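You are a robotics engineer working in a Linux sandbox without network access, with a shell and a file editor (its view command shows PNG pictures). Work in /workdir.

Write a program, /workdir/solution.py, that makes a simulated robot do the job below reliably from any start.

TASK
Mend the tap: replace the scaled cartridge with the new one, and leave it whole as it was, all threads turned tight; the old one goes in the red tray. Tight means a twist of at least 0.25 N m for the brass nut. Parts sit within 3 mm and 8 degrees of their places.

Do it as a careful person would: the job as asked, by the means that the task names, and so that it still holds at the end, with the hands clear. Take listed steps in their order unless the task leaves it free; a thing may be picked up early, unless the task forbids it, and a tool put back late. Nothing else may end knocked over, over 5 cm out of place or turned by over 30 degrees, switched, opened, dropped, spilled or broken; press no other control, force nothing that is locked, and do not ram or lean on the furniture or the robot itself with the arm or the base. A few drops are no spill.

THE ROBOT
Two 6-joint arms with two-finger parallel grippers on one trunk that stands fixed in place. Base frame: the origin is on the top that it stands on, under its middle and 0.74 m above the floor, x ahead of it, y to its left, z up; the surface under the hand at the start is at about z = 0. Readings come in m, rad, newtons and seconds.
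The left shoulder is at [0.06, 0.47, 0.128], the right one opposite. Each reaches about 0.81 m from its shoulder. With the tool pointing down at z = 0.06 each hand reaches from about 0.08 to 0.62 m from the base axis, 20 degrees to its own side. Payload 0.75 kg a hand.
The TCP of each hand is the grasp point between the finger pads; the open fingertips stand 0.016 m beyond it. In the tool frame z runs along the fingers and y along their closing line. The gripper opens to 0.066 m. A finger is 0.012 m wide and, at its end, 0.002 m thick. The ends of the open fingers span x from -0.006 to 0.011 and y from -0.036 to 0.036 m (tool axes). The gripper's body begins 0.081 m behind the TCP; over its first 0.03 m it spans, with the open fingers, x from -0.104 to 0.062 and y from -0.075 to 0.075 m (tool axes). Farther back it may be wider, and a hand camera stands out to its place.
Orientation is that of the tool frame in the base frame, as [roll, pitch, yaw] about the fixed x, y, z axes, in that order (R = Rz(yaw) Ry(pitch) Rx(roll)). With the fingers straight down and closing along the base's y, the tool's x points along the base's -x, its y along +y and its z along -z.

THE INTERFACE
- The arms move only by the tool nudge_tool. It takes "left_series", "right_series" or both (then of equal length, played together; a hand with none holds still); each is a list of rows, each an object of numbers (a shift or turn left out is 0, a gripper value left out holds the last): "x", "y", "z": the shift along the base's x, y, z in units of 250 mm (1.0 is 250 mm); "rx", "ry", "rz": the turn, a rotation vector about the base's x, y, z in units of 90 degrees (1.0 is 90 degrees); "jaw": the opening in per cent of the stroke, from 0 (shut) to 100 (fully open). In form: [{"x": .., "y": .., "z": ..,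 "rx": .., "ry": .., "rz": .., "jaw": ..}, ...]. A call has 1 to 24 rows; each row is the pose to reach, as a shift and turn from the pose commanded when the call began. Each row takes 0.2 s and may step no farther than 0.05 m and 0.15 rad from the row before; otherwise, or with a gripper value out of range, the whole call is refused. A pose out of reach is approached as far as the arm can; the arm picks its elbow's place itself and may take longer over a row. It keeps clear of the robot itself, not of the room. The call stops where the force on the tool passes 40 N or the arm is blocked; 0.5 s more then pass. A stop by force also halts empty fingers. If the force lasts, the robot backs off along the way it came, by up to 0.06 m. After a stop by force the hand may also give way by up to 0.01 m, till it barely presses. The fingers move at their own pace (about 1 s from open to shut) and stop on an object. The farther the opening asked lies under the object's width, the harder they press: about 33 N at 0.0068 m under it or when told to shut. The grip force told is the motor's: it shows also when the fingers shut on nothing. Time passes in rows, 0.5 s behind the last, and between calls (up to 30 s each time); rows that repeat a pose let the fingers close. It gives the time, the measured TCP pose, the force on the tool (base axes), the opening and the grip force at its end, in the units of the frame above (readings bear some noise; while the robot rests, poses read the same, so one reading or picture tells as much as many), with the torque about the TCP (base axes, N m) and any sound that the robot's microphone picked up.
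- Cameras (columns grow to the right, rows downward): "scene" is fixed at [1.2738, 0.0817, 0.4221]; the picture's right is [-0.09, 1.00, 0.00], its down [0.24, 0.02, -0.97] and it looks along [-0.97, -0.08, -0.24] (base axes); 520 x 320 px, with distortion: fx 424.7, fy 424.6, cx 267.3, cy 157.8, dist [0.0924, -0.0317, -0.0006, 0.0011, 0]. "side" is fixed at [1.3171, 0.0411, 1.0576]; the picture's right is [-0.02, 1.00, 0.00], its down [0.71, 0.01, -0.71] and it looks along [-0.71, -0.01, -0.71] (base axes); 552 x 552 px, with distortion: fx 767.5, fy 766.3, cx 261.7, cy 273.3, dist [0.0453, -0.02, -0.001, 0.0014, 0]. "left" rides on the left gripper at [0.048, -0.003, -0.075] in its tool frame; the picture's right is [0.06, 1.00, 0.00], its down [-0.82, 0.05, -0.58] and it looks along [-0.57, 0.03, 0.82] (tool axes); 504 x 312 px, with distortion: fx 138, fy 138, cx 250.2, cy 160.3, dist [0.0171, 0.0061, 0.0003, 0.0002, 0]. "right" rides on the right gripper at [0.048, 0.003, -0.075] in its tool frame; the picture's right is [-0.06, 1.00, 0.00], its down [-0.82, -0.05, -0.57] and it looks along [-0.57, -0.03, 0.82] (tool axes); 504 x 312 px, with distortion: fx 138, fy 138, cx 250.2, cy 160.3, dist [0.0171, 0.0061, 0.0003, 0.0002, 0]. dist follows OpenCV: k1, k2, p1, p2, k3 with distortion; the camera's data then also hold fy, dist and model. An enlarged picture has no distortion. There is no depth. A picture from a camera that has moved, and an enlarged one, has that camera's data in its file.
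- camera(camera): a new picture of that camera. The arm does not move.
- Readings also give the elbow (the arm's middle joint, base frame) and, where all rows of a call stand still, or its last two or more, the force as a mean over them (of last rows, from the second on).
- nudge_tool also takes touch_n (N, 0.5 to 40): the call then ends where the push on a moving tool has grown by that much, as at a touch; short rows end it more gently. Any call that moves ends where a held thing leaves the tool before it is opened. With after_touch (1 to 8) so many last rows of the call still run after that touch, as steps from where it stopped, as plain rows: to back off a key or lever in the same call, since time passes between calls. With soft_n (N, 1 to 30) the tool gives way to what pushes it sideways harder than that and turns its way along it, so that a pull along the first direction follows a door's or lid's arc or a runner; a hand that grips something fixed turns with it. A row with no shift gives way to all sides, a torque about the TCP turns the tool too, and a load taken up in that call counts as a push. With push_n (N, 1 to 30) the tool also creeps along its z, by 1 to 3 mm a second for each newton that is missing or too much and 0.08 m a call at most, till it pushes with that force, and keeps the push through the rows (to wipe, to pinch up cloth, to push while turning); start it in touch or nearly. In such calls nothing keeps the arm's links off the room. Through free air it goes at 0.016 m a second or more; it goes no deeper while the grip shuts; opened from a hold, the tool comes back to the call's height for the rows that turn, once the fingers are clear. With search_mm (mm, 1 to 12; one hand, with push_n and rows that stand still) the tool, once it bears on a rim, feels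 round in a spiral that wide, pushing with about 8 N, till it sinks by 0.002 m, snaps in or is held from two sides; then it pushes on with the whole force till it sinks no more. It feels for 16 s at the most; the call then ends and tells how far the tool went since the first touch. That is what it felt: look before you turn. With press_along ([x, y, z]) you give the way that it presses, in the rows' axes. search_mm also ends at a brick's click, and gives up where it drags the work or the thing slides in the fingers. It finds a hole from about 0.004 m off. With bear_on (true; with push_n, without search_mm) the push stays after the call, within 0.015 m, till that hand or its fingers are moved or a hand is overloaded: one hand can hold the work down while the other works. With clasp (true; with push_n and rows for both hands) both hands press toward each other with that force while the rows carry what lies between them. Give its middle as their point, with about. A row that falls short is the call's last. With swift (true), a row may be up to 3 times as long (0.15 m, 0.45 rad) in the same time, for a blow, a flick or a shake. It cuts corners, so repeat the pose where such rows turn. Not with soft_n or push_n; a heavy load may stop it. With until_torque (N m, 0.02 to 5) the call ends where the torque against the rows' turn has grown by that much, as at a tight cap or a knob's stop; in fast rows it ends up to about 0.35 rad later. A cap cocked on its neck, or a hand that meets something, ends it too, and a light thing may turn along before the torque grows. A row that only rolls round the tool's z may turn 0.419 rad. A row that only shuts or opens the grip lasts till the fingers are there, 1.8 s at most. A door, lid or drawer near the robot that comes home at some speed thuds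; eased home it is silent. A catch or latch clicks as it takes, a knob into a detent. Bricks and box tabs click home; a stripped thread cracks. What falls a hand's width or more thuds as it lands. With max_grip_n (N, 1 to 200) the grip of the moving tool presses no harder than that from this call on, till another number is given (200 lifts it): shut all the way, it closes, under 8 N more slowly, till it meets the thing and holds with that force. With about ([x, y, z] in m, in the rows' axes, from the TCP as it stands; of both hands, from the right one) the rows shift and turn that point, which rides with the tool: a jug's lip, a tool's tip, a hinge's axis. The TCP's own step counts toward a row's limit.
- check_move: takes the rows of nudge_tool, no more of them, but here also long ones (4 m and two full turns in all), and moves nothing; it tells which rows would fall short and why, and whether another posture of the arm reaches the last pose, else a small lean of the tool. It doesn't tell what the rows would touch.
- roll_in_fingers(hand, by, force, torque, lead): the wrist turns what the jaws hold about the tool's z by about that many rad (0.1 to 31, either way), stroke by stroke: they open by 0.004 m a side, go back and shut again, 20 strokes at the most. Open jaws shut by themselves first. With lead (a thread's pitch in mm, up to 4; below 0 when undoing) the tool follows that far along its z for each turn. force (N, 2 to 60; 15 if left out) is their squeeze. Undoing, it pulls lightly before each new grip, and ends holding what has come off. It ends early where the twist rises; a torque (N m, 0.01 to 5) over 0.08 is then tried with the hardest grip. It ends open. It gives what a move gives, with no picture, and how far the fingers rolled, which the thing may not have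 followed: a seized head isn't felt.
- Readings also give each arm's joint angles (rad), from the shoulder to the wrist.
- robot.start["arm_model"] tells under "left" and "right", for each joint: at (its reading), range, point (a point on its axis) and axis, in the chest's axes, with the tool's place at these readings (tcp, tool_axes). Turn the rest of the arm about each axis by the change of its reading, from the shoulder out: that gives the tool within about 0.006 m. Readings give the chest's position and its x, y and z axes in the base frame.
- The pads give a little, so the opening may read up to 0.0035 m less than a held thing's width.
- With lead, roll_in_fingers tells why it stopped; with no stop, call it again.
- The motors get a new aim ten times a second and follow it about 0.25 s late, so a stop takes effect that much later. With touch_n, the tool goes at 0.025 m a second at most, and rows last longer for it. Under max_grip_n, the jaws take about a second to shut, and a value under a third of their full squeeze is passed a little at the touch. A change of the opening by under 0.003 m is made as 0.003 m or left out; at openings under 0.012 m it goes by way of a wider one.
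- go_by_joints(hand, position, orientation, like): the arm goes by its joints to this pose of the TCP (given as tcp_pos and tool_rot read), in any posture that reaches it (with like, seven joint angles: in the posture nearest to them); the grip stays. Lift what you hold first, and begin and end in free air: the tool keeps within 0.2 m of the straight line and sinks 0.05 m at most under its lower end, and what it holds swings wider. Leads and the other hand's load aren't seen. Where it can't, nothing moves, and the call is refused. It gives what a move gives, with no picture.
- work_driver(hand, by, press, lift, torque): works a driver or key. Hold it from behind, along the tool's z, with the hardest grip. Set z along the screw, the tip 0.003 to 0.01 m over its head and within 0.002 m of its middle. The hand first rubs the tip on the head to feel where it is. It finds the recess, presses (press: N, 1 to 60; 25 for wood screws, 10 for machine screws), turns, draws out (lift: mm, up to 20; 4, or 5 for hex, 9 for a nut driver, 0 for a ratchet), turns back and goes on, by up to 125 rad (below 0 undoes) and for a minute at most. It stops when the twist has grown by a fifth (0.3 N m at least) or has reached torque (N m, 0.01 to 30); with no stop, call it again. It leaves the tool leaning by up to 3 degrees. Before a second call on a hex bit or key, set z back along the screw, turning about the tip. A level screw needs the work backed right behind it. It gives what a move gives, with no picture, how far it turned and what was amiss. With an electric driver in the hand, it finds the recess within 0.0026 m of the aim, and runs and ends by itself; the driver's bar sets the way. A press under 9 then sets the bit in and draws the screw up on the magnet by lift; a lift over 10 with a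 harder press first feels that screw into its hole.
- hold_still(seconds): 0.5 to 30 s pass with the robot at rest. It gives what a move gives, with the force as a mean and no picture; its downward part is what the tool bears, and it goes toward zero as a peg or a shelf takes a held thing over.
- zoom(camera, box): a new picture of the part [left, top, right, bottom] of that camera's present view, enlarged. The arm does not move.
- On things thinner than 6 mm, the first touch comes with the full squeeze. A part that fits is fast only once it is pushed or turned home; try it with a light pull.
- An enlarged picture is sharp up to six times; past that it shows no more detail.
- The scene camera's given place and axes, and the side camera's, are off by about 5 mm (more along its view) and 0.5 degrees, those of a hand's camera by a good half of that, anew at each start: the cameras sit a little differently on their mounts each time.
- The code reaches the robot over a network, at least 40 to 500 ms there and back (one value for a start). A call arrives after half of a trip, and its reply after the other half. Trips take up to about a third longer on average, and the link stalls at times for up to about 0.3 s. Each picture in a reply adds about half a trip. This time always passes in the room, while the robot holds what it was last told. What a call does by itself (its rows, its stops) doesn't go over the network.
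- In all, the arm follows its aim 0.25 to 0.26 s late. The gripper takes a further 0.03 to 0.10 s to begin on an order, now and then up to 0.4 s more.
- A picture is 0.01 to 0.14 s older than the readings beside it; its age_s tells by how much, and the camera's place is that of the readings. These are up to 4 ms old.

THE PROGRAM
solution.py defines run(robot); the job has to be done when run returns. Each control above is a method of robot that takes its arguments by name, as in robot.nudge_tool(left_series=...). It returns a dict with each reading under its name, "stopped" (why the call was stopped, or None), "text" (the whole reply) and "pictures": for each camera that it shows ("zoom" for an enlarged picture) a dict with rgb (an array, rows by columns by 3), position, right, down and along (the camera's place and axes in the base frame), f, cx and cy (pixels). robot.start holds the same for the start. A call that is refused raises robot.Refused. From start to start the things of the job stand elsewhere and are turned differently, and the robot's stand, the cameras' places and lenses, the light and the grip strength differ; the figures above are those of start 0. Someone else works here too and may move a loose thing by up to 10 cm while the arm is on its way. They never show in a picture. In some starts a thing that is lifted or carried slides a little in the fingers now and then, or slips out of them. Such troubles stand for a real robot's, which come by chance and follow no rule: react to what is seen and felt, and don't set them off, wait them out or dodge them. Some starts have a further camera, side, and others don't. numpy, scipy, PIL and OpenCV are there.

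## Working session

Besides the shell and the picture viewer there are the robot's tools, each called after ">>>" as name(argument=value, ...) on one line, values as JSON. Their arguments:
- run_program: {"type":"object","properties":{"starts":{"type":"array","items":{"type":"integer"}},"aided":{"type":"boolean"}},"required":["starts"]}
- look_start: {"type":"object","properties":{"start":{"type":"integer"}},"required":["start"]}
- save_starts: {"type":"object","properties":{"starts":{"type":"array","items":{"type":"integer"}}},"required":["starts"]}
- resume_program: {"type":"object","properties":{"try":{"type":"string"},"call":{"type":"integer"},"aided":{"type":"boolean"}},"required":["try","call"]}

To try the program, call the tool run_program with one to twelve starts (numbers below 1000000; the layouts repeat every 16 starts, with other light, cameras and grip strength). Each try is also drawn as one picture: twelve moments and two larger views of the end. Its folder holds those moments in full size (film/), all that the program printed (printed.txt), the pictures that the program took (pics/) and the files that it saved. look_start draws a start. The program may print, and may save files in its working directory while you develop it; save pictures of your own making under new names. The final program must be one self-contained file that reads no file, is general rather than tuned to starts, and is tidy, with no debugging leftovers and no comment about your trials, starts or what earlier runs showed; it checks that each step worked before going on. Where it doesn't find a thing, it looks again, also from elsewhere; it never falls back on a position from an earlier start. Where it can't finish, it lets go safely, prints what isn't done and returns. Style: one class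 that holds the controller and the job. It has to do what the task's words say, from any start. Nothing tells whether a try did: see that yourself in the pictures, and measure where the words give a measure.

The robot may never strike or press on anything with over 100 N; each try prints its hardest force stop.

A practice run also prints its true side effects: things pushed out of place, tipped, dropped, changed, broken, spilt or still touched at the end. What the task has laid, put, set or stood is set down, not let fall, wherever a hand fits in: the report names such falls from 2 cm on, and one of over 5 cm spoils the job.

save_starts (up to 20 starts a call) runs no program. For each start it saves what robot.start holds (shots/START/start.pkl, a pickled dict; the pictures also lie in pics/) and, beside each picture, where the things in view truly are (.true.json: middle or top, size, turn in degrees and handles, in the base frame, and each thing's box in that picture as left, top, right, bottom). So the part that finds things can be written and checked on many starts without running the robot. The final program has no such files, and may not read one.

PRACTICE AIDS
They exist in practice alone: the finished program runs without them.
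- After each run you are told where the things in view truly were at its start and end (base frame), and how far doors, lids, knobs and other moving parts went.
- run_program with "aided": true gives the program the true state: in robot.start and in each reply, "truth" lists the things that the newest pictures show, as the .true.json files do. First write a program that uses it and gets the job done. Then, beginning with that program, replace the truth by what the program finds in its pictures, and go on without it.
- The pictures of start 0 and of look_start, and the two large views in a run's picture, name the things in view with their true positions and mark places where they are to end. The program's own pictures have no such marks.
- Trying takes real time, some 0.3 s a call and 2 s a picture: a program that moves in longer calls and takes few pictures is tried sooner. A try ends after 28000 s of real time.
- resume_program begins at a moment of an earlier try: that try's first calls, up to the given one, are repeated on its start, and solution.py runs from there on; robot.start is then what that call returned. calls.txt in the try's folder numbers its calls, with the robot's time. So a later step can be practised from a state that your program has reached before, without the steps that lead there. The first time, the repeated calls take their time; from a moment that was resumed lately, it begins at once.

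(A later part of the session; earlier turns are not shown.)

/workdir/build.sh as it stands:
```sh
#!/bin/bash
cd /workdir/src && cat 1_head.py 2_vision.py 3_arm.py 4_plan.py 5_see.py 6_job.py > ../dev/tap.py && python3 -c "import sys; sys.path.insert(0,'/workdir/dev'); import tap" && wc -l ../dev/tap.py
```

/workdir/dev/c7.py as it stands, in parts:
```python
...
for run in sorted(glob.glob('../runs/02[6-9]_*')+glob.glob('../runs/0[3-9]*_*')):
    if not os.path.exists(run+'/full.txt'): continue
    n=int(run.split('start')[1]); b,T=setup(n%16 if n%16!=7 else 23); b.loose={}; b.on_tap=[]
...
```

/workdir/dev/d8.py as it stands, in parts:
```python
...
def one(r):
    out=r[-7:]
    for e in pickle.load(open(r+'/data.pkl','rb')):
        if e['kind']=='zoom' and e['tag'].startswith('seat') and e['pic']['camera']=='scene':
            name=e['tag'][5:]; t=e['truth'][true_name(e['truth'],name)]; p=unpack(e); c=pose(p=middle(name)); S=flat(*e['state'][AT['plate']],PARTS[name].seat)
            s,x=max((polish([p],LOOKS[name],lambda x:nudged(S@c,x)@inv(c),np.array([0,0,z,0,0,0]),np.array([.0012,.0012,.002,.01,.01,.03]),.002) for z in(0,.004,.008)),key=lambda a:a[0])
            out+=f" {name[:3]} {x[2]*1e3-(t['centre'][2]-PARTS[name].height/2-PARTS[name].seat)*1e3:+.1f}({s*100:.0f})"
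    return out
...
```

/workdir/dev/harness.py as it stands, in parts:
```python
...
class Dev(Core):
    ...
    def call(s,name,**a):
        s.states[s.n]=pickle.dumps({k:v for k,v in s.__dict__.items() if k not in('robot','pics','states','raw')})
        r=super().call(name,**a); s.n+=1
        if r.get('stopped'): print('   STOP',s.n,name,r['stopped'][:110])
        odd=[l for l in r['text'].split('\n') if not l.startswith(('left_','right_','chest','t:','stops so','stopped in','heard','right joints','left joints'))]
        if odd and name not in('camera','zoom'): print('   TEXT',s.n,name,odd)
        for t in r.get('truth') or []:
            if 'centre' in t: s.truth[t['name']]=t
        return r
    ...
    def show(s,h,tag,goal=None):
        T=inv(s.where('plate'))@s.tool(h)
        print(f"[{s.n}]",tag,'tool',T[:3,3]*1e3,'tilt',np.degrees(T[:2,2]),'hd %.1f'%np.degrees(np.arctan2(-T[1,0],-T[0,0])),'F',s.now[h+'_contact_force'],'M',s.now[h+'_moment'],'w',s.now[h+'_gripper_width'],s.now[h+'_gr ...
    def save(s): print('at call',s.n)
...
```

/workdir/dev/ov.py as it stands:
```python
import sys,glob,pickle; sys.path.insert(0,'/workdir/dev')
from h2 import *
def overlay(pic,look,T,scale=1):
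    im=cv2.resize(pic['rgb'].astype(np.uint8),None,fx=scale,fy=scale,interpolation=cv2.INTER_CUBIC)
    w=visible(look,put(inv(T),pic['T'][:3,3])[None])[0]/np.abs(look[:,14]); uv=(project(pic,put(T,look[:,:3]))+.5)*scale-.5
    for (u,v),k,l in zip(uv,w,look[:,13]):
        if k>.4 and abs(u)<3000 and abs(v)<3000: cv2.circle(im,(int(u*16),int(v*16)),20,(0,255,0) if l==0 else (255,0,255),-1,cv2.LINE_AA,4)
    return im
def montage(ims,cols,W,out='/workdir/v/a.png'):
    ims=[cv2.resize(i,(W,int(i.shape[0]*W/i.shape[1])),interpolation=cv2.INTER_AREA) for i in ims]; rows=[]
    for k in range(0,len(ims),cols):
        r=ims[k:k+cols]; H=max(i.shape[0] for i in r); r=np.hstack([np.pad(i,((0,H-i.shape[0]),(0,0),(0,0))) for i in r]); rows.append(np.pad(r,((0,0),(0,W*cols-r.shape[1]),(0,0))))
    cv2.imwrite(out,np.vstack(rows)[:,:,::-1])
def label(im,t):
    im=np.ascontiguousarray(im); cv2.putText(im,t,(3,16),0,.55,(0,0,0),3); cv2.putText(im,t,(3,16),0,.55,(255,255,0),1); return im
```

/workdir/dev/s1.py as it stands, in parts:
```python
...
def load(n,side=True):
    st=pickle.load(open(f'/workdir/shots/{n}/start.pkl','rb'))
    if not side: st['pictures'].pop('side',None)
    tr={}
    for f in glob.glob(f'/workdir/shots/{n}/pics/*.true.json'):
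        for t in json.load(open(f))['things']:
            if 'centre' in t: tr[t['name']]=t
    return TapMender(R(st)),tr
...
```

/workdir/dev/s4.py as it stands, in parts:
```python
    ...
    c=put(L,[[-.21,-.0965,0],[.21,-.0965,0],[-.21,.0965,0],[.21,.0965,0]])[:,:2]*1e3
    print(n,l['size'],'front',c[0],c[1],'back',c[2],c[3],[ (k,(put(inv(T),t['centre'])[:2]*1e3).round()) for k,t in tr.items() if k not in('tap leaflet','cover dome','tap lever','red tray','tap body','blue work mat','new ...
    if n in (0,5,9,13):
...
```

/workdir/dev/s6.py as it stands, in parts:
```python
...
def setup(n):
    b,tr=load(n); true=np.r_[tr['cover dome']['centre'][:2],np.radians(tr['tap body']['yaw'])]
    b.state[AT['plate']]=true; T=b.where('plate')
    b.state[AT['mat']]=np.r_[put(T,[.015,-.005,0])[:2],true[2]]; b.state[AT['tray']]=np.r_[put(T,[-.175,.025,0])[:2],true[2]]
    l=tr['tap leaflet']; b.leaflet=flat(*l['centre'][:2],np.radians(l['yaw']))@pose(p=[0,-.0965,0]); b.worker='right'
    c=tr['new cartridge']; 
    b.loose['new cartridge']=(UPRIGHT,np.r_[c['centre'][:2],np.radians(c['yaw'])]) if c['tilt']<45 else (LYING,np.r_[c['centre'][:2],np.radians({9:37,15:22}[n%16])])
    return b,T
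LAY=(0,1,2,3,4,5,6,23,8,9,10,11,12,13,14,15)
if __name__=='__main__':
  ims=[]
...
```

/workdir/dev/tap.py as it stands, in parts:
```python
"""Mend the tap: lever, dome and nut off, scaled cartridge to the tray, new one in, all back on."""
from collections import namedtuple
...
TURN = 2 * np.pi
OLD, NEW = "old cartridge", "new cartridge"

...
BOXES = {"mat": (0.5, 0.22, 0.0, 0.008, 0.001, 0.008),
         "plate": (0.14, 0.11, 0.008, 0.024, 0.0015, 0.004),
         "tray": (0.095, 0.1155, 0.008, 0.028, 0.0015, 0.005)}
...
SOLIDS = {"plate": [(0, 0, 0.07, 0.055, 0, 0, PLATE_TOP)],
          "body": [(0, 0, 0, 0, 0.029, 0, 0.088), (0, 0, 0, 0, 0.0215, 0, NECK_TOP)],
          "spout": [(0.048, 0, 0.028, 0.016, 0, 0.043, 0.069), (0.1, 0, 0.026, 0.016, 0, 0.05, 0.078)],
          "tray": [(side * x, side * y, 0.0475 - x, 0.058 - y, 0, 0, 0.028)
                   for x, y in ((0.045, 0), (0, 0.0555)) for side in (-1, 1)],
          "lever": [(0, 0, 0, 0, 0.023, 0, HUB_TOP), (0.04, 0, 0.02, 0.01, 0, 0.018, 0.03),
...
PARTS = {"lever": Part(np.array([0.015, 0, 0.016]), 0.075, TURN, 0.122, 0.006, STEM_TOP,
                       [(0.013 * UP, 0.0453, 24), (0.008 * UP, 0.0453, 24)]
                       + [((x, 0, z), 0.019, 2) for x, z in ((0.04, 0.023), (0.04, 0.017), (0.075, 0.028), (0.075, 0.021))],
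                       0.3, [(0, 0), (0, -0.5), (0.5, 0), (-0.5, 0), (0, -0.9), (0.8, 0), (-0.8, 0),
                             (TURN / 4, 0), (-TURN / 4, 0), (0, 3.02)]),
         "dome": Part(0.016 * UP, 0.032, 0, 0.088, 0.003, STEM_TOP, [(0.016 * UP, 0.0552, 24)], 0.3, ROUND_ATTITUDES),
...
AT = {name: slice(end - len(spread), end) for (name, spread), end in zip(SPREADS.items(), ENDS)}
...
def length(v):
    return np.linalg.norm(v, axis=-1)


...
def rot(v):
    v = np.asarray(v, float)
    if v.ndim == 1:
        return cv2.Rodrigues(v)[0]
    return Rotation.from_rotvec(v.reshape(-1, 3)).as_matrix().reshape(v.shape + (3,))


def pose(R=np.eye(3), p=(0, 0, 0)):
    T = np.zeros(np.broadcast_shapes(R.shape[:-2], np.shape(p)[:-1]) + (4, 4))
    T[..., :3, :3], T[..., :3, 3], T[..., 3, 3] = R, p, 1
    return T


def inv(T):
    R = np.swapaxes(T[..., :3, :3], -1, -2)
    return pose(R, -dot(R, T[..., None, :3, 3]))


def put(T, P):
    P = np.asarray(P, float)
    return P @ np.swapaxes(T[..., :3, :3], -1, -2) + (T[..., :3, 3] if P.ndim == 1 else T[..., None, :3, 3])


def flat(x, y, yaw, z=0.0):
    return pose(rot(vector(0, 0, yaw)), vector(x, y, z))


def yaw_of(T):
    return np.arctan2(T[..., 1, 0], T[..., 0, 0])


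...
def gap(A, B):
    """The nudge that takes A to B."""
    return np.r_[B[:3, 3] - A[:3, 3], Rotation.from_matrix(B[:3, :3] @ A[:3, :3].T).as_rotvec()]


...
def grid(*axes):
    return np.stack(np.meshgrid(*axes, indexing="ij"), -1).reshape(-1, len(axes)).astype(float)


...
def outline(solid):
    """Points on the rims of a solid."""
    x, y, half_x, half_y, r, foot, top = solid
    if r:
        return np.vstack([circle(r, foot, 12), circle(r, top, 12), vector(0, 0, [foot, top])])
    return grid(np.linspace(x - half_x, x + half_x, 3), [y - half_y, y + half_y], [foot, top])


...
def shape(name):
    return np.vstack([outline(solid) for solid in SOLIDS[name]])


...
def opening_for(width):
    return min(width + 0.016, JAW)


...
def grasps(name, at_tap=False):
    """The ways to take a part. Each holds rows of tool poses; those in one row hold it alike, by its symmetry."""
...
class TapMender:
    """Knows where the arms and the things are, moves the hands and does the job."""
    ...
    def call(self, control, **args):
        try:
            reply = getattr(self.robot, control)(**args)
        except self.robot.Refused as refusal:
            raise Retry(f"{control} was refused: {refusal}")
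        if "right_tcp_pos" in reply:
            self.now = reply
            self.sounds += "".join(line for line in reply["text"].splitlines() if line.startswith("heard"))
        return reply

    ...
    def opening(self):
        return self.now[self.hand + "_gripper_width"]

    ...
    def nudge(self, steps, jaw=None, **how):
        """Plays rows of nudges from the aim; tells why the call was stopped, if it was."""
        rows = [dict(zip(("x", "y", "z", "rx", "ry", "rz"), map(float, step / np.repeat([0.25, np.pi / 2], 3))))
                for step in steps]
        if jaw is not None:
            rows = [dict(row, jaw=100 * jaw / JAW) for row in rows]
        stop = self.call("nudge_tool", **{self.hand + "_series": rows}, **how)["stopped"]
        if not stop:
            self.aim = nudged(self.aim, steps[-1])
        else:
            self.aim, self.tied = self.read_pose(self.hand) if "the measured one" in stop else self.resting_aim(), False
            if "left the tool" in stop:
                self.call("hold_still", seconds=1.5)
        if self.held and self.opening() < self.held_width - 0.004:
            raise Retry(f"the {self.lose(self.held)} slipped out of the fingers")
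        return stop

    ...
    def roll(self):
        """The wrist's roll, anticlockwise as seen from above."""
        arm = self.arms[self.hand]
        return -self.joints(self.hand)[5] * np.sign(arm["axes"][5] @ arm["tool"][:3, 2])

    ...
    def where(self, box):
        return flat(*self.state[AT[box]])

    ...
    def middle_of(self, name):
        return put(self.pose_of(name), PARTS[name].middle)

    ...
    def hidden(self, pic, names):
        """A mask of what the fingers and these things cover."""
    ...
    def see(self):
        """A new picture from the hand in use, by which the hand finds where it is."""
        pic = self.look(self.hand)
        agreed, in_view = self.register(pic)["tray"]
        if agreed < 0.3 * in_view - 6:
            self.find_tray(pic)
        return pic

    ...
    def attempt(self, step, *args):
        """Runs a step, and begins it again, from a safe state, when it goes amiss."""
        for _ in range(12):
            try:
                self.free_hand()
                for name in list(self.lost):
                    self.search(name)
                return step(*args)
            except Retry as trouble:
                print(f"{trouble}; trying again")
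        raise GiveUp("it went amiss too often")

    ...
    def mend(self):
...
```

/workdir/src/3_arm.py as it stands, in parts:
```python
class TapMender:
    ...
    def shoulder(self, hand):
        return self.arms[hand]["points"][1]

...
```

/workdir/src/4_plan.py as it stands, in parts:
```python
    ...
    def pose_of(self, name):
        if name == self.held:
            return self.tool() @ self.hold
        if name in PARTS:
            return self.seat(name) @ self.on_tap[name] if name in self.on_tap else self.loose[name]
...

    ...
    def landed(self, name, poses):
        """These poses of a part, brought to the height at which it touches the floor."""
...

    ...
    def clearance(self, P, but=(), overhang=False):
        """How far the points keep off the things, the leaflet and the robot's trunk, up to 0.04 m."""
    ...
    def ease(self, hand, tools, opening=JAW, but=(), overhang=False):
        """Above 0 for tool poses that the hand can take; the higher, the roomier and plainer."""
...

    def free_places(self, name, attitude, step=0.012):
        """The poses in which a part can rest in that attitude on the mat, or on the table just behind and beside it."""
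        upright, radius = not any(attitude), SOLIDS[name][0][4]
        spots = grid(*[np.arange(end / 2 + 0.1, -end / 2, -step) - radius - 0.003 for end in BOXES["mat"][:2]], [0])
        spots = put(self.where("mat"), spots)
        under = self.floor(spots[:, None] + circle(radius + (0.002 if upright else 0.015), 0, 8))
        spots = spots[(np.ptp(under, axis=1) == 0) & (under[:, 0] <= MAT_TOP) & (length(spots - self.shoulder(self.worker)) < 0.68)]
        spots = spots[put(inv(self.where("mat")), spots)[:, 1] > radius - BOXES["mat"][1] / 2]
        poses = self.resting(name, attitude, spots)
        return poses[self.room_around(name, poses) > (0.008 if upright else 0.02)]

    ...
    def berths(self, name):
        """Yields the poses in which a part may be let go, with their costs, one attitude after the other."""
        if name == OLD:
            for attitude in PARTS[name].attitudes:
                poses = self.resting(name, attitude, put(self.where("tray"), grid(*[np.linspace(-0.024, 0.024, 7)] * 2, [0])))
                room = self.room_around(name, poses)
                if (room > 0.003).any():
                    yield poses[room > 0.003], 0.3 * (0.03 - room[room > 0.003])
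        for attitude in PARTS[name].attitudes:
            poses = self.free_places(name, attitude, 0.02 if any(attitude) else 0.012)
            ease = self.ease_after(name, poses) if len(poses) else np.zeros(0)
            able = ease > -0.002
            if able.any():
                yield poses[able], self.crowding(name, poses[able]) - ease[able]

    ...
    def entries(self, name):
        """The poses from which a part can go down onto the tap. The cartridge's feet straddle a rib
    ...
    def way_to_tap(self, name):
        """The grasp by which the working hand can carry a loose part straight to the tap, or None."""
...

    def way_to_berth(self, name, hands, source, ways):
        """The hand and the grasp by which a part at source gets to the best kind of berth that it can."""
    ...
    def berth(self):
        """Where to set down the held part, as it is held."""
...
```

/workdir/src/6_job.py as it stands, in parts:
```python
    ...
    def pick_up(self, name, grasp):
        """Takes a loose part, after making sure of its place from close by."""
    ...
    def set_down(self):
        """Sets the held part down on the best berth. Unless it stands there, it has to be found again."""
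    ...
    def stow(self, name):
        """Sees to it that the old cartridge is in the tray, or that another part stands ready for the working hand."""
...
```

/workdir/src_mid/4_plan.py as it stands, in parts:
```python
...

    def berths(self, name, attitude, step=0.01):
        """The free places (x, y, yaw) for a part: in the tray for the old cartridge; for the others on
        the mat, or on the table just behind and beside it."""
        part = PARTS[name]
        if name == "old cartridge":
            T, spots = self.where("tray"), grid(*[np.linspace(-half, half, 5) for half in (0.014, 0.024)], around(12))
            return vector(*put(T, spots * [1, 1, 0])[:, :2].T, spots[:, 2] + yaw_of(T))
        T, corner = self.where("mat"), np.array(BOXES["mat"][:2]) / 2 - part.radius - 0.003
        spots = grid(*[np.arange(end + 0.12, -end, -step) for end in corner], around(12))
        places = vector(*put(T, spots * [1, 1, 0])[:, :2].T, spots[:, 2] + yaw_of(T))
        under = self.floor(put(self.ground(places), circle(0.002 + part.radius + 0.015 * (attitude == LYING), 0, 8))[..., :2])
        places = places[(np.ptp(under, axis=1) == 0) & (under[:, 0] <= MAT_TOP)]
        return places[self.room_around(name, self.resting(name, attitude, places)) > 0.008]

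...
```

```bash
cd /workdir/dev; head -22 s6.py; cat > p1.py <<'EOF'
# offline: the whole sequence of places on every layout
from ov import *
from s1 import load
LAY=[0,1,2,3,4,5,6,23,8,9,10,11,12,13,14,15]
def setup(n):
    b,tr=load(n); T=flat(*tr['cover dome']['centre'][:2],np.radians(tr['tap body']['yaw']))
    for box,m in(('plate',[0,0,0]),('mat',[.015,-.005,0]),('tray',[-.175,.025,0])): b.state[AT[box]]=*put(T,m)[:2],yaw_of(T)
    l=tr['tap leaflet']; b.leaflet=flat(*l['centre'][:2],np.radians(l['yaw']))@pose(p=[0,-.0965,0])
    b.worker=b.hand=min(b.arms,key=lambda h:length(b.shoulder(h)-T[:3,3])); c=tr['new cartridge']
    R=rot([0,0,np.radians(c['yaw'])])@rot([0,np.pi/2*(c['tilt']>45),0]); b.loose[NEW]=b.landed(NEW,pose(R,c['centre'])@pose(p=[0,0,-.031]))
    return b,T
def draw(im,b,T,name,col,tool=None):
    px=lambda P:tuple(((put(inv(T),P)[:2]*[1,-1]+[.25,.24])*1e3).astype(int))
    for so in SOLIDS[name]: cv2.polylines(im,[cv2.convexHull(np.array([px(p) for p in put(b.pose_of(name),outline(so))]))],True,col,2)
    if tool is not None:
        for s in(-1,1): cv2.line(im,px(put(tool,[-.006,s*.035,.008])),px(put(tool,[.006,s*.035,.008])),col,2)
        cv2.line(im,px(put(tool,[0,0,0])),px(put(tool,[0,0,-.1])),col,1)
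def fake(b,T,log,im=None):
    ln=lambda t:np.arccos(-t[2,2])
    def pick(name,g):
        tool=b.pose_of(name)@g.tool; log.append(f'{b.hand[0]}{g.width*1e3:.0f} {ln(tool):.2f}/{abs(tool[2,1]):.1f}')
        if im is not None: draw(im,b,T,name,(90,90,200),tool)
        b.loose.pop(name,0); b.on_tap.pop(name,0); b.held=name; b.hold=inv(g.tool); b.held_width=g.width; b.tool=lambda:tool
    def setd():
        t=b.berth(); name=b.held; tool=t@inv(b.hold); e=b.ease(b.hand,tool[None],opening_for(b.held_width))[0]; b.held=None; tilt=np.arccos(t[2,2].clip(-1,1))
        if tilt<1: t=b.landed(name,flat(*t[:2,3],yaw_of(t)))
        b.loose[name]=t; log.append(f'>{tilt:.1f} {ln(tool):.2f} e{e*1e3:.0f}'); return tool
    def over(h): b.hand=h
    b.pick_up,b.set_down,b.take_over=pick,setd,over
def off(b,name):
    g=b.way_to_berth(name,[b.worker],b.entries(name)[0],grasps(name,True))[1]; b.hand=b.worker
    e=b.ease(b.hand,(b.entries(name)[0]@g.tool)[None],opening_for(g.width),[name])[0]; b.pick_up(name,g); return b.set_down(),e
def play(n):
    b,T=setup(n); im=np.full((440,640,3),60,np.uint8); px=lambda P:tuple(((put(inv(T),P)[:2]*[1,-1]+[.25,.24])*1e3).astype(int))
    cv2.rectangle(im,(180,185),(320,295),(200,200,200)); cv2.rectangle(im,(15,135),(515,355),(100,100,255)); cv2.line(im,px(put(b.leaflet,[-.21,0,0])),px(put(b.leaflet,[.21,0,0])),(255,255,255),2)
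    log=[]; t=time.time(); fake(b,T,log,im)
    try:
        b.stow(NEW); draw(im,b,T,NEW,(80,160,255))
        for name,col in(('lever',(255,255,255)),('dome',(0,230,0)),('nut',(230,180,0)),(OLD,(230,60,60))):
            log.append('|'); tool,e=off(b,name); log.append(f't{e*1e3:.0f}'); draw(im,b,T,name,col,tool); b.stow(name)
        log.append('| back')
        for name in(NEW,'nut','dome','lever'):
            if not b.way_to_tap(name): b.stow(name)
            g=b.way_to_tap(name); log.append(f'{np.arccos(-g.tool[2,2]):.2f}'); b.loose.pop(name); b.on_tap[name]=np.eye(4)
    except (GiveUp,Retry) as e: log.append('FAIL '+str(e))
    print(n,' '.join(log),'%.0fs'%(time.time()-t),flush=True)
    return label(im,str(n))
if __name__=='__main__':
    from multiprocessing import Pool
    montage(Pool(2).map(play,[int(a) for a in sys.argv[1:]] or LAY),4,480)
EOF
export OMP_NUM_THREADS=1 OPENBLAS_NUM_THREADS=1; time python3 p1.py
```

```text
from s1 import *
from ov import montage,label
def setup(n):
    b,tr=load(n); true=np.r_[tr['cover dome']['centre'][:2],np.radians(tr['tap body']['yaw'])]
    b.state[AT['plate']]=true; T=b.where('plate')
    b.state[AT['mat']]=np.r_[put(T,[.015,-.005,0])[:2],true[2]]; b.state[AT['tray']]=np.r_[put(T,[-.175,.025,0])[:2],true[2]]
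    l=tr['tap leaflet']; b.leaflet=flat(*l['centre'][:2],np.radians(l['yaw']))@pose(p=[0,-.0965,0]); b.worker='right'
    c=tr['new cartridge']; 
    b.loose['new cartridge']=(UPRIGHT,np.r_[c['centre'][:2],np.radians(c['yaw'])]) if c['tilt']<45 else (LYING,np.r_[c['centre'][:2],np.radians({9:37,15:22}[n%16])])
    return b,T
LAY=(0,1,2,3,4,5,6,23,8,9,10,11,12,13,14,15)
if __name__=='__main__':
  ims=[]
  for n in LAY:
    b,T=setup(n); c=b.loose.pop('new cartridge'); b.on_tap.remove('lever'); im=np.full((260,520,3),60,np.uint8); px=lambda P:tuple(((put(inv(T),P)[:2]*[1,-1]+[.245,.13])*1e3).astype(int))
    places=b.berths('dome',UPRIGHT)
    for lean,col in((.45,(200,60,60)),(.3,(230,150,0)),(.15,(230,230,0)),(0,(0,230,0))):
        tools=b.ground(places)@down(.016*UP,0,lean); e=b.ease('right',tools)
        for p in np.unique(places[e>0,:2].round(5),axis=0): cv2.circle(im,px(np.r_[p,0]),4,col,-1)
    cv2.circle(im,px(np.r_[c[1][:2],0]),17,(80,120,255),2); cv2.rectangle(im,(175,75),(315,185),(200,200,200)); cv2.rectangle(im,(10,25),(510,245),(100,100,255))
    ims.append(label(im,str(n)))
  montage(ims,4,480)Traceback (most recent call last):
  File "/workdir/dev/p1.py", line 2, in <module>
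    from ov import *
  File "/workdir/dev/ov.py", line 2, in <module>
    from h2 import *
  File "/workdir/dev/h2.py", line 153, in <module>
    _polish=tap.polish
            ^^^^^^^^^^
AttributeError: module 'tap' has no attribute 'polish'

real	0m0.625s
user	0m0.453s
sys	0m0.060s
```

```bash
cd /workdir/dev; cp h2.py h2_old.py; cat > h2.py <<'EOF'
import pickle, time, traceback, numpy as np, cv2
import tap
from tap import *
np.set_printoptions(precision=1,suppress=True,linewidth=170)
TN={'lever':'tap lever','dome':'cover dome','nut':'brass nut','old cartridge':'scaled cartridge','new cartridge':'new cartridge'}
CENTRE={'lever':(.0365,0,.0175),'dome':(0,0,.016),'nut':(0,0,.01),OLD:(0,0,.031),NEW:(0,0,.031)}
def true_name(truth,name):
    if TN[name] in truth: return TN[name]
    for k in truth:
        if name=='nut' and 'nut' in k: return k
def true_tap(truth):
    t=truth['tap body']; return flat(t['centre'][0],t['centre'][1],np.radians(t['yaw']))@pose(p=[-0.028,0,0])
KEEP=('robot','pics','snaps','log')
deg=lambda T:np.degrees(np.arccos(np.clip(T[2,2],-1,1)))
class Dev(TapMender):
    SAVE=True
    def __init__(s,robot,load=None,n=None):
        s.pics=[]; s.snaps={}; s.log=[]
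        if load:
            s.__dict__.update(pickle.loads(pickle.load(open(load,'rb'))[n])); s.robot=robot
            if 'right_tcp_pos' in robot.start: s.now=robot.start
            return
        s.n=0; s.step=0; s.truth={}; s.fresh=set(); s.tag=''
        super().__init__(robot); s.aided=bool(robot.start.get('truth')); s.take(robot.start)
    def take(s,r):
        if r.get('truth') is None: return
        s.fresh=set()
        for t in r['truth']:
            if 'centre' in t: s.truth[t['name']]=t; s.fresh.add(t['name'])
    def say(s,*a): print(f"[{s.n} {s.now.get('t',0):.0f}s]",*a)
    def call(s,name,**a):
        try: r=super().call(name,**a)
        finally: s.n+=1
        if r.get('stopped'): s.say('STOP',name,r['stopped'][:90])
        odd=[l for l in r['text'].split('\n') if l and not l.startswith(('left_','right_','chest','t:','stops so','stopped','right joints','left joints'))]
        if odd and name not in('camera','zoom'): s.say('TEXT',name,[o[:140] for o in odd])
        s.take(r)
        if s.hand and 'right_tcp_pos' in r:
            s.log.append((s.n,name,r['t'],s.hand,s.tool(),s.opening(),r[s.hand+'_contact_force'],r[s.hand+'_moment'],s.tag))
        return r
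    def keep(s,p,kind):
        if s.SAVE:
            s.pics.append(dict(pic=p,kind=kind,n=s.n,tag=s.tag,truth={k:s.truth[k] for k in s.truth},fresh=set(s.fresh),state=s.state.copy(),held=s.held,hold=s.hold,on_tap=dict(s.on_tap),loose=dict(s.loose),lost=dict(s.lost),leaflet=s.leaflet))
            if len(s.pics)>3: s.pack(s.pics[-4])
    def pack(s,e):
        p=e['pic']
        if 'png' not in p: e['pic']={k:v for k,v in p.items() if k not in('rgb','layers','mask')}; e['pic']['png']=cv2.imencode('.jpg',p['rgb'].astype(np.uint8),[1,97,cv2.IMWRITE_JPEG_SAMPLING_FACTOR,cv2.IMWRITE_JPEG_SAMPLING_FACTOR_444])[1]
    def look(s,c):
        p=super().look(c); s.keep(p,'wide'); return p
    def close_up(s,c,point,r):
        p=super().close_up(c,point,r); s.keep(p,'zoom'); return p
    def find_leaflet(s,pics):
        super().find_leaflet(pics)
        if s.aided and 'tap leaflet' in s.truth:
            l=s.truth['tap leaflet']; L=flat(*l['centre'][:2],np.radians(l['yaw']))@pose(p=[0,-.0965,0]); D=inv(L)@inv(s.frame())@s.leaflet
            s.say('leaflet err',D[:2,3]*1e3,'%.1f'%np.degrees(yaw_of(D)))
    def bear_down(s,f):
        r=super().bear_down(f); s.show(f'bore {f}'); return r
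    def register(s,pic,reaches=(10,5,3)):
        before=s.tool() if s.hand==pic['camera'] else None; pl=s.where('plate')
        a=super().register(pic,reaches)
        if before is not None:
            d=gap(inv(pl)@before,inv(s.where('plate'))@s.tool())
            bad=sum(v[0] for v in a.values())<.6*sum(v[1] for v in a.values())
            if length(d[:3])>.0025 or sum(v[0] for v in a.values())<.4*sum(v[1] for v in a.values()): s.say('reg','BAD' if bad else '',d[:3]*1e3,list(a.values()))
        return a
    def frame(s):
        return s.where('plate')@inv(true_tap(s.truth)) if 'tap body' in s.truth else np.eye(4)
    def at(s,P): return (put(inv(s.where('plate')),P)*1e3).round().astype(int)
    def err(s,name,T):
        k=true_name(s.truth,name) if s.aided else None
        if T is None: return ''
        msg=f'tilt {deg(T):.0f}'
        if not k: return msg
        t=s.truth[k]; e=(put(T,CENTRE[name])-put(s.frame(),t['centre']))*1e3; per=np.degrees(PARTS[name].period)
        msg+=f"/{t['tilt']} err {e}"
        if per and t['tilt']<30: msg+=' yaw %.0f'%((np.degrees(yaw_of(inv(s.frame())@T))-t['yaw']+per/2)%per-per/2)
        return msg+('' if k in s.fresh else ' (stale)')
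    def match(s,name,pic,T,steps,*a,**k):
        r=super().match(name,pic,T,steps,*a,**k); s.last=r[0]; return r
    def locate(s,name):
        s.tag='locate '+name
        try: super().locate(name)
        finally: s.say(f'locate {name} {s.last:.2f}',*([s.at(s.middle_of(name)),s.err(name,s.loose[name])] if name in s.loose else []))
    def examine(s,name,spot):
        s.tag='examine '+name; score,T=super().examine(name,spot)
        s.say(f'examine {name} {score:.2f} spot',s.at(spot),s.err(name,T)); return score,T
    def search(s,name):
        s.tag='search '+name; s.say('search',name,s.at(s.lost[name])); return super().search(name)
    def find_tray(s,pic):
        b=s.where('tray'); super().find_tray(pic); s.say('find_tray',gap(b,s.where('tray'))[:2]*1e3)
    def measure_hold(s):
        s.tag='hold '+str(s.held); before=s.hold; super().measure_hold(); d=gap(before,s.hold)
        s.say(f"hold {s.held} {s.last:.2f} d",d[[0,2]]*1e3,'%.1f'%np.degrees(d[4]),s.err(s.held,s.pose_of(s.held)))
    def show(s,tag):
        T=inv(s.where('plate'))@s.tool(); h=s.hand
        s.say(tag,h[0],T[:3,3]*1e3,'tilt',np.degrees(T[:2,2]),'hd %.0f'%np.degrees(np.arctan2(-T[1,0],-T[0,0])),'F',s.now[h+'_contact_force'],'Mz',s.now[h+'_moment'][2],'w',s.opening())
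    def close_on(s,name,grasp):
        try: return super().close_on(name,grasp)
        finally: s.show('closed on '+name)
    def lower(s,yaw):
        n=s.n; r=super().lower(yaw); s.show(f'lowered {s.held} high {r*1e3:.1f} calls {s.n-n}'); return r
    def seen_on_tap(s,name):
        s.tag='seat '+name; score,T=super().seen_on_tap(name); ref=s.heights.get(OLD if name==NEW else name,(0,PARTS[name].seat))
        s.say(f'seen {name} {score:.2f} rise {(T[2,3]-ref[1])*1e3:.1f}',s.err(name,T)); return score,T
    def spin(s,angle,step=0.4,**how):
        r0=s.roll(); r=super().spin(angle,step,**how)
        if s.opening()<0.055: s.show(f'spin {s.roll()-r0:.2f}')
        return r
    def let_go(s):
        s.show(f'let go {s.held} tilt {deg(s.pose_of(s.held)):.0f}'); return super().let_go()
    def steps(s): return super().steps()[s.step:]
    def free_hand(s):
        s.snaps[s.n]=pickle.dumps({k:v for k,v in s.__dict__.items() if k not in KEEP}); return super().free_hand()
    def attempt(s,step,*args):
        s.say('=====',step.__name__,*args); s.tag=step.__name__
        r=super().attempt(step,*args); s.step+=1
        return r
    def go(s):
        import sys,io
        real=sys.stdout; sys.stdout=buf=io.StringIO()
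        try: s.mend()
        except Exception: traceback.print_exc(file=sys.stdout)
        finally:
            sys.stdout=real; text=buf.getvalue(); open('full.txt','w').write(text)
            print('\n'.join(l[:150].replace('; trying again','') for l in text.split('\n') if l and (l[0]!='[' or 'leant' in l or 'STOP' in l and 'torque grew' not in l and 'left the tool' not in l))[-700:])
            for e in s.pics: s.pack(e)
            pickle.dump(s.snaps,open('snaps.pkl','wb')); pickle.dump(s.pics,open('data.pkl','wb')); pickle.dump(s.log,open('log.pkl','wb'))
            s.say('end; cpu %.0f s'%time.process_time())
def unpack(e):
    p=dict(e['pic']); p['rgb']=cv2.imdecode(p['png'],1).astype(np.float32); p['mask']=TapMender.hidden(None,p,[]); return p
def mind(e):
    b=TapMender.__new__(TapMender); b.state=e['state']; b.held=e['held']; b.hold=e['hold']; b.lost=dict(e.get('lost',{}))
    b.on_tap=dict(e['on_tap']) if isinstance(e['on_tap'],dict) else {n:np.eye(4) for n in e['on_tap']}; b.loose={}
    for n,v in e['loose'].items(): b.loose[n]=b.landed(n,flat(*v[1])) if isinstance(v,tuple) else v
    if e.get('leaflet') is not None: b.leaflet=e['leaflet']
    else: l=e['truth']['tap leaflet']; b.leaflet=b.where('plate')@inv(true_tap(e['truth']))@flat(*l['centre'][:2],np.radians(l['yaw']))@pose(p=[0,-.0965,0])
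    return b
EOF
sed -i "s/R=rot(\[0,0,np.radians(c\['yaw'\])\])/R=rot([0,0,np.radians(c['yaw'] if c['tilt']<45 else {9:37,15:22}[n%16])])/" p1.py
export OMP_NUM_THREADS=1 OPENBLAS_NUM_THREADS=1; time python3 p1.py
```

```text
0 | r45 0.15/0.0 >0.0 0.15 e19 t18 | r55 0.15/0.0 >0.0 0.15 e19 t19 | r49 0.15/0.0 >0.0 0.15 e19 t19 | r8 0.15/0.0 >0.0 0.15 e19 t19 | back 0.45 0.15 0.15 0.15 2s
2 l34 0.00/0.0 >0.0 nan e20 | r45 0.15/0.0 >0.0 0.15 e19 t19 | r55 0.15/0.0 >0.0 0.15 e18 t19 | r49 0.15/0.0 >0.0 0.15 e19 t19 | r8 0.15/0.0 >0.0 0.15 e19 t19 | back 0.45 0.15 0.15 0.15 3s
3 | r45 0.15/0.0 >0.0 0.15 e19 t18 | r55 0.15/0.0 >0.0 0.15 e19 t19 | r49 0.15/0.0 >0.0 0.15 e19 t19 | r8 0.15/0.0 >0.0 0.15 e19 t19 | back 0.45 0.15 0.15 0.15 2s
1 | r45 0.15/0.0 >0.0 0.15 e19 t19 | r55 0.15/0.0 >0.0 0.15 e18 t19 | r49 0.15/0.0 >0.0 0.15 e19 t19 | r8 0.15/0.0 >0.0 0.15 e19 t19 | back 0.45 0.15 0.15 0.15 2s
4 | r45 0.15/0.0 >0.0 0.15 e19 t19 | r55 0.15/0.0 >0.0 0.15 e19 t19 | r49 0.15/0.0 >0.0 0.15 e19 t19 | r8 0.15/0.0 >0.0 0.15 e19 t19 | back 0.15 0.15 0.15 0.15 2s
6 | r45 0.00/0.0 >0.0 0.00 e19 t20 | r55 0.00/0.0 >0.0 0.00 e19 t20 | r49 0.00/0.0 >0.0 0.00 e20 t20 | r8 0.00/0.0 >0.0 0.00 e20 t20 | back 0.45 0.00 0.00 0.00 2s
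5 | r45 0.00/0.0 >0.0 0.00 e19 t20 | r55 0.00/0.0 >0.0 0.00 e19 t20 | r49 0.00/0.0 >0.0 0.00 e20 t20 | r8 0.00/0.0 >0.0 0.00 e20 t20 | back 0.30 0.00 0.00 0.00 2s
23 l34 0.00/0.0 >0.0 0.00 e20 | r45 0.15/0.0 >0.0 0.15 e19 t19 | r55 0.15/0.0 >0.0 0.15 e18 t19 | r49 0.15/0.0 >0.0 0.15 e19 t19 | r8 0.15/0.0 >0.0 0.15 e19 t19 | back 0.45 0.15 0.15 0.15 3s
8 l8 0.00/0.0 >0.0 0.00 e20 | r45 0.15/0.0 >0.0 0.15 e19 t18 | r55 0.30/0.0 >0.0 0.30 e18 t18 | r49 0.15/0.0 >0.0 0.15 e19 t19 | r8 0.15/0.0 >0.0 0.15 e19 t19 | back 0.15 0.15 0.30 0.15 2s
10 r34 0.45/0.0 >0.0 0.45 e18 | r45 0.15/0.0 >0.0 0.15 e19 t19 | r55 0.15/0.0 >0.0 0.15 e19 t19 | r49 0.15/0.0 >0.0 0.15 e19 t19 | r8 0.15/0.0 >0.0 0.15 e19 t19 | back 0.15 0.15 0.15 0.15 4s
9 l34 0.71/0.3 >0.0 0.90 e15 | r45 0.15/0.0 >0.0 0.15 e19 t19 | r55 0.15/0.0 >0.0 0.15 e19 t19 | r49 0.15/0.0 >0.0 0.15 e19 t19 | r8 0.15/0.0 >0.0 0.15 e19 t19 | back 0.15 0.15 0.15 0.15 4s
11 l34 0.00/0.0 >0.0 0.00 e20 | r45 0.15/0.0 >0.0 0.15 e19 t18 | r55 0.30/0.0 >0.0 0.30 e18 t18 | r49 0.15/0.0 >0.0 0.15 e19 t19 | r8 0.15/0.0 >0.0 0.15 e19 t19 | back 0.15 0.15 0.30 0.15 4s
12 l34 0.00/0.0 >0.0 0.00 e20 | r45 0.15/0.0 >0.0 0.15 e19 t18 | r55 0.30/0.0 >0.0 0.30 e18 t18 | r49 0.15/0.0 >0.0 0.15 e19 t19 | r8 0.15/0.0 >0.0 0.15 e19 t19 | back 0.15 0.15 0.30 0.15 3s
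13 | r45 0.15/0.0 >0.0 0.15 e19 t19 | r55 0.15/0.0 >0.0 0.15 e19 t19 | r49 0.15/0.0 >0.0 0.15 e12 t18 | r8 0.15/0.0 >0.0 0.15 e19 t19 | back 0.30 0.15 0.15 0.15 1s
14 | r45 0.15/0.0 >0.0 0.15 e19 t19 | r55 0.15/0.0 >0.0 0.15 e19 t19 | r49 0.15/0.0 >0.0 0.15 e19 t19 | r8 0.15/0.0 >0.0 0.15 e19 t19 | back 0.15 0.15 0.15 0.15 2s
15 l34 0.67/0.0 >0.0 0.90 e14 | r45 0.15/0.0 >0.0 0.15 e19 t18 | r55 0.15/0.0 >0.0 0.15 e19 t19 | r49 0.30/0.0 >0.0 0.30 e18 t18 | r8 0.15/0.0 >0.0 0.15 e19 t19 | back 0.15 0.30 0.15 0.15 2s/workdir/dev/p1.py:19: RuntimeWarning: invalid value encountered in arccos
  ln=lambda t:np.arccos(-t[2,2])

real	0m22.222s
user	0m38.365s
sys	0m1.616s
```

View /workdir/v/a.png

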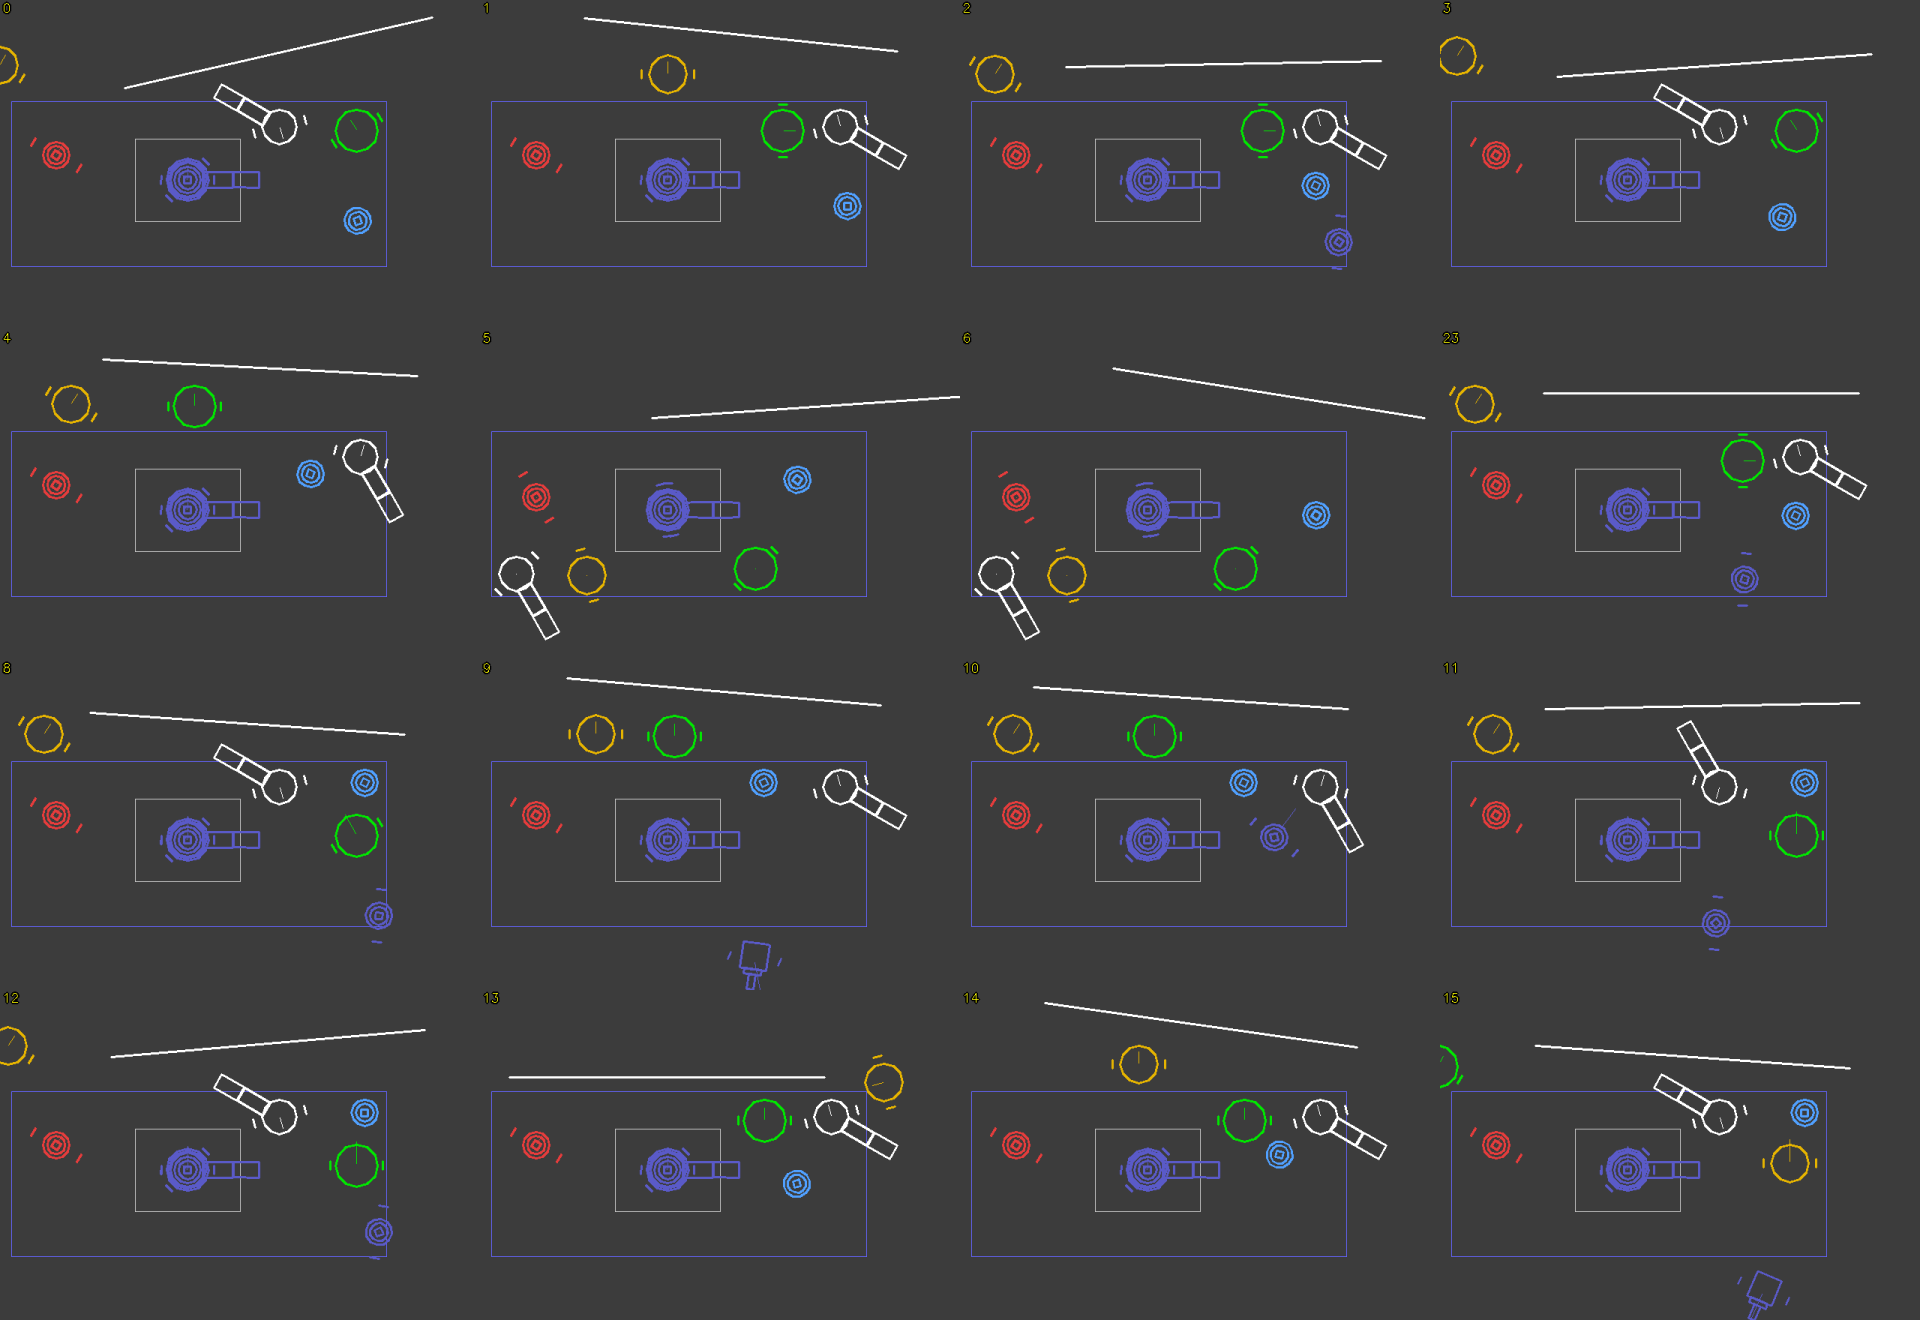

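```bash
cd /workdir && python3 - <<'EOF'
p='src/4_plan.py'; s=open(p).read()
s=s.replace('''        spots = grid(*[np.arange(end / 2 + 0.1, -end / 2, -step) - radius - 0.003 for end in BOXES["mat"][:2]], [0])
        spots = put(self.where("mat"), spots)
''','''        corner = np.array(BOXES["mat"][:2]) / 2 - radius - 0.004
        spots = put(self.where("mat"), grid(*[np.arange(end + 0.12, -end, -step) for end in corner], [0]))
''').replace('''        spots = spots[put(inv(self.where("mat")), spots)[:, 1] > radius - BOXES["mat"][1] / 2]
''','').replace('step=0.012):','step=0.01):').replace('0.02 if any(attitude) else 0.012','0.02 if any(attitude) else 0.01')
open(p,'w').write(s)
EOF
./build.sh; cd dev; cat > p2.py <<'EOF'
# offline: recovery planning from random resting poses
from p1 import *
import collections
def case(seed):
    rng=np.random.default_rng(seed); n=LAY[seed%16]; b,T=setup(n); log=[]; fake(b,T,log); b.stow(NEW)
    name=rng.choice(['lever','lever','dome','nut',OLD,NEW])
    for k in('lever','dome','nut',OLD):
        off(b,k)
        if k==name: break
    st=[a for a in PARTS[name].attitudes if not 0<np.abs(a).max()<1]; a=st[rng.integers(len(st))]
    for _ in range(1000):
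        p=np.r_[rng.normal([.04,.01],[.11,.07]),0]; P=b.landed(name,pose(rot([0,0,rng.uniform(0,TURN)])@rot([*a,0])@rot([0,0,rng.uniform(0,TURN)*(name!='lever')]),put(T,p))@pose(p=-PARTS[name].middle))
        if p[1]>-.16 and b.clearance(put(P,shape(name)),[name],True).min()>-.001: break
    b.loose[name]=P; del log[:]; t=time.time()
    try: b.stow(name); r='ok'
    except (GiveUp,Retry) as e: r='FAIL'
    return r,name,len(log)//2,f'{seed} L{n} {name[:5]} {np.round(a,1)} {(p[:2]*1e3).round()} room {b.clearance(put(P,shape(name)),[name,"plate"],True).min()*1e3:.0f} '+' '.join(log[:8]),time.time()-t
if __name__=='__main__':
    from multiprocessing import Pool
    R=Pool(2).map(case,[int(a) for a in sys.argv[1:]] or range(200),1)
    print(sorted(collections.Counter((r[1][:3],r[2] if r[0]=='ok' else -1) for r in R).items()),max(r[4] for r in R))
    for r in R:
        if r[0]!='ok' or r[2]>3 or sys.argv[1:]: print(r[0],r[3])
EOF
export OMP_NUM_THREADS=1 OPENBLAS_NUM_THREADS=1; time python3 -W ignore p2.py
```

```text
1714 ../dev/tap.py
[(('dom', 0), 4), (('dom', 1), 15), (('dom', 2), 15), (('lev', -1), 13), (('lev', 0), 6), (('lev', 1), 29), (('lev', 2), 5), (('lev', 3), 1), (('lev', 4), 1), (('new', -1), 3), (('new', 0), 10), (('new', 1), 13), (('new', 2), 12), (('nut', -1), 1), (('nut', 0), 2), (('nut', 1), 17), (('nut', 2), 17), (('old', -1), 2), (('old', 1), 26), (('old', 2), 7), (('old', 3), 1)] 21.49828600883484
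FAIL 10 L10 old c [0.  1.6] [-40. -45.] room 2 
ok 14 L14 lever [0. 3.] [ -68. -100.] room 40 r45 0.84/0.1 >3.0 0.84 e15 l45 0.02/0.0 >3.0 0.02 e19 l45 1.16/0.1 >1.6 0.46 e16 l45 0.34/0.3 >0.5 0.87 e14
FAIL 19 L3 nut [0.  1.6] [ 88. -44.] room 9 
FAIL 21 L5 lever [0. 3.] [ 206. -115.] room 40 r45 0.40/0.1 >3.0 0.40 e17 r45 0.39/0.1 >3.0 0.39 e17 r45 0.39/0.1 >3.0 0.39 e17 r45 0.39/0.1 >3.0 0.39 e17
FAIL 39 L23 new c [0.  1.6] [85. 22.] room 4 
FAIL 42 L10 lever [0. 3.] [-54.  72.] room 36 r45 0.07/0.1 >3.0 0.07 e19 r45 0.02/0.0 >3.0 0.02 e20 r45 0.02/0.0 >3.0 0.02 e20 r45 0.02/0.0 >3.0 0.02 e20
FAIL 66 L2 new c [0.  1.6] [-106.  -99.] room 40 
FAIL 74 L10 lever [0. 3.] [150. -12.] room 6 r19 0.26/0.0 >3.0 0.26 e18 r19 0.26/0.0 >3.0 0.26 e18 r19 0.26/0.0 >3.0 0.26 e18 r19 0.26/0.0 >3.0 0.26 e18
FAIL 79 L15 lever [0. 3.] [  41. -117.] room 40 l45 0.32/0.0 >3.0 0.32 e18 l45 0.04/0.0 >3.0 0.04 e19 l45 0.04/0.0 >3.0 0.04 e19 l45 0.04/0.0 >3.0 0.04 e19
FAIL 81 L1 lever [1.6 0. ] [125. -40.] room 13 
FAIL 117 L5 lever [0. 3.] [140. -85.] room 37 r45 0.04/0.0 >3.0 0.04 e18 r45 0.17/0.0 >3.0 0.17 e18 r45 0.17/0.0 >3.0 0.17 e18 r45 0.17/0.0 >3.0 0.17 e18
FAIL 120 L8 lever [0. 3.] [142.  12.] room 8 l45 0.10/0.1 >3.0 0.10 e19 l45 0.04/0.0 >3.0 0.04 e19 l45 0.04/0.0 >3.0 0.04 e19 l45 0.04/0.0 >3.0 0.04 e19
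FAIL 144 L0 lever [0. 3.] [108. -46.] room 4 l45 0.23/0.1 >3.0 0.23 e18 l45 0.02/0.0 >3.0 0.02 e19 l45 0.02/0.0 >3.0 0.02 e19 l45 0.02/0.0 >3.0 0.02 e19
FAIL 147 L3 lever [0. 3.] [86. 68.] room 33 r45 0.18/0.0 >3.0 0.18 e18 r45 0.07/0.1 >3.0 0.07 e19 r45 0.07/0.1 >3.0 0.07 e19 r45 0.07/0.1 >3.0 0.07 e19
FAIL 148 L4 lever [-1.6  0. ] [ -95. -119.] room 40 
FAIL 155 L11 lever [1.6 0. ] [-262.   66.] room 1 
FAIL 183 L23 new c [0.  1.6] [-177. -126.] room 40 
FAIL 191 L15 lever [0. 3.] [-10.  86.] room 36 r45 0.39/0.1 >3.0 0.39 e16 r45 0.04/0.0 >3.0 0.04 e19 r45 0.04/0.0 >3.0 0.04 e19 r45 0.04/0.0 >3.0 0.04 e19
FAIL 192 L0 old c [0.  1.6] [ 89. -12.] room 6 
FAIL 196 L4 lever [0. 3.] [107. 105.] room 31 r45 0.02/0.0 >3.0 0.02 e19 r45 0.02/0.0 >3.0 0.02 e19 r45 0.02/0.0 >3.0 0.02 e19 r45 0.02/0.0 >3.0 0.02 e19
real	7m8.338s
user	13m24.610s
sys	0m29.155s
```

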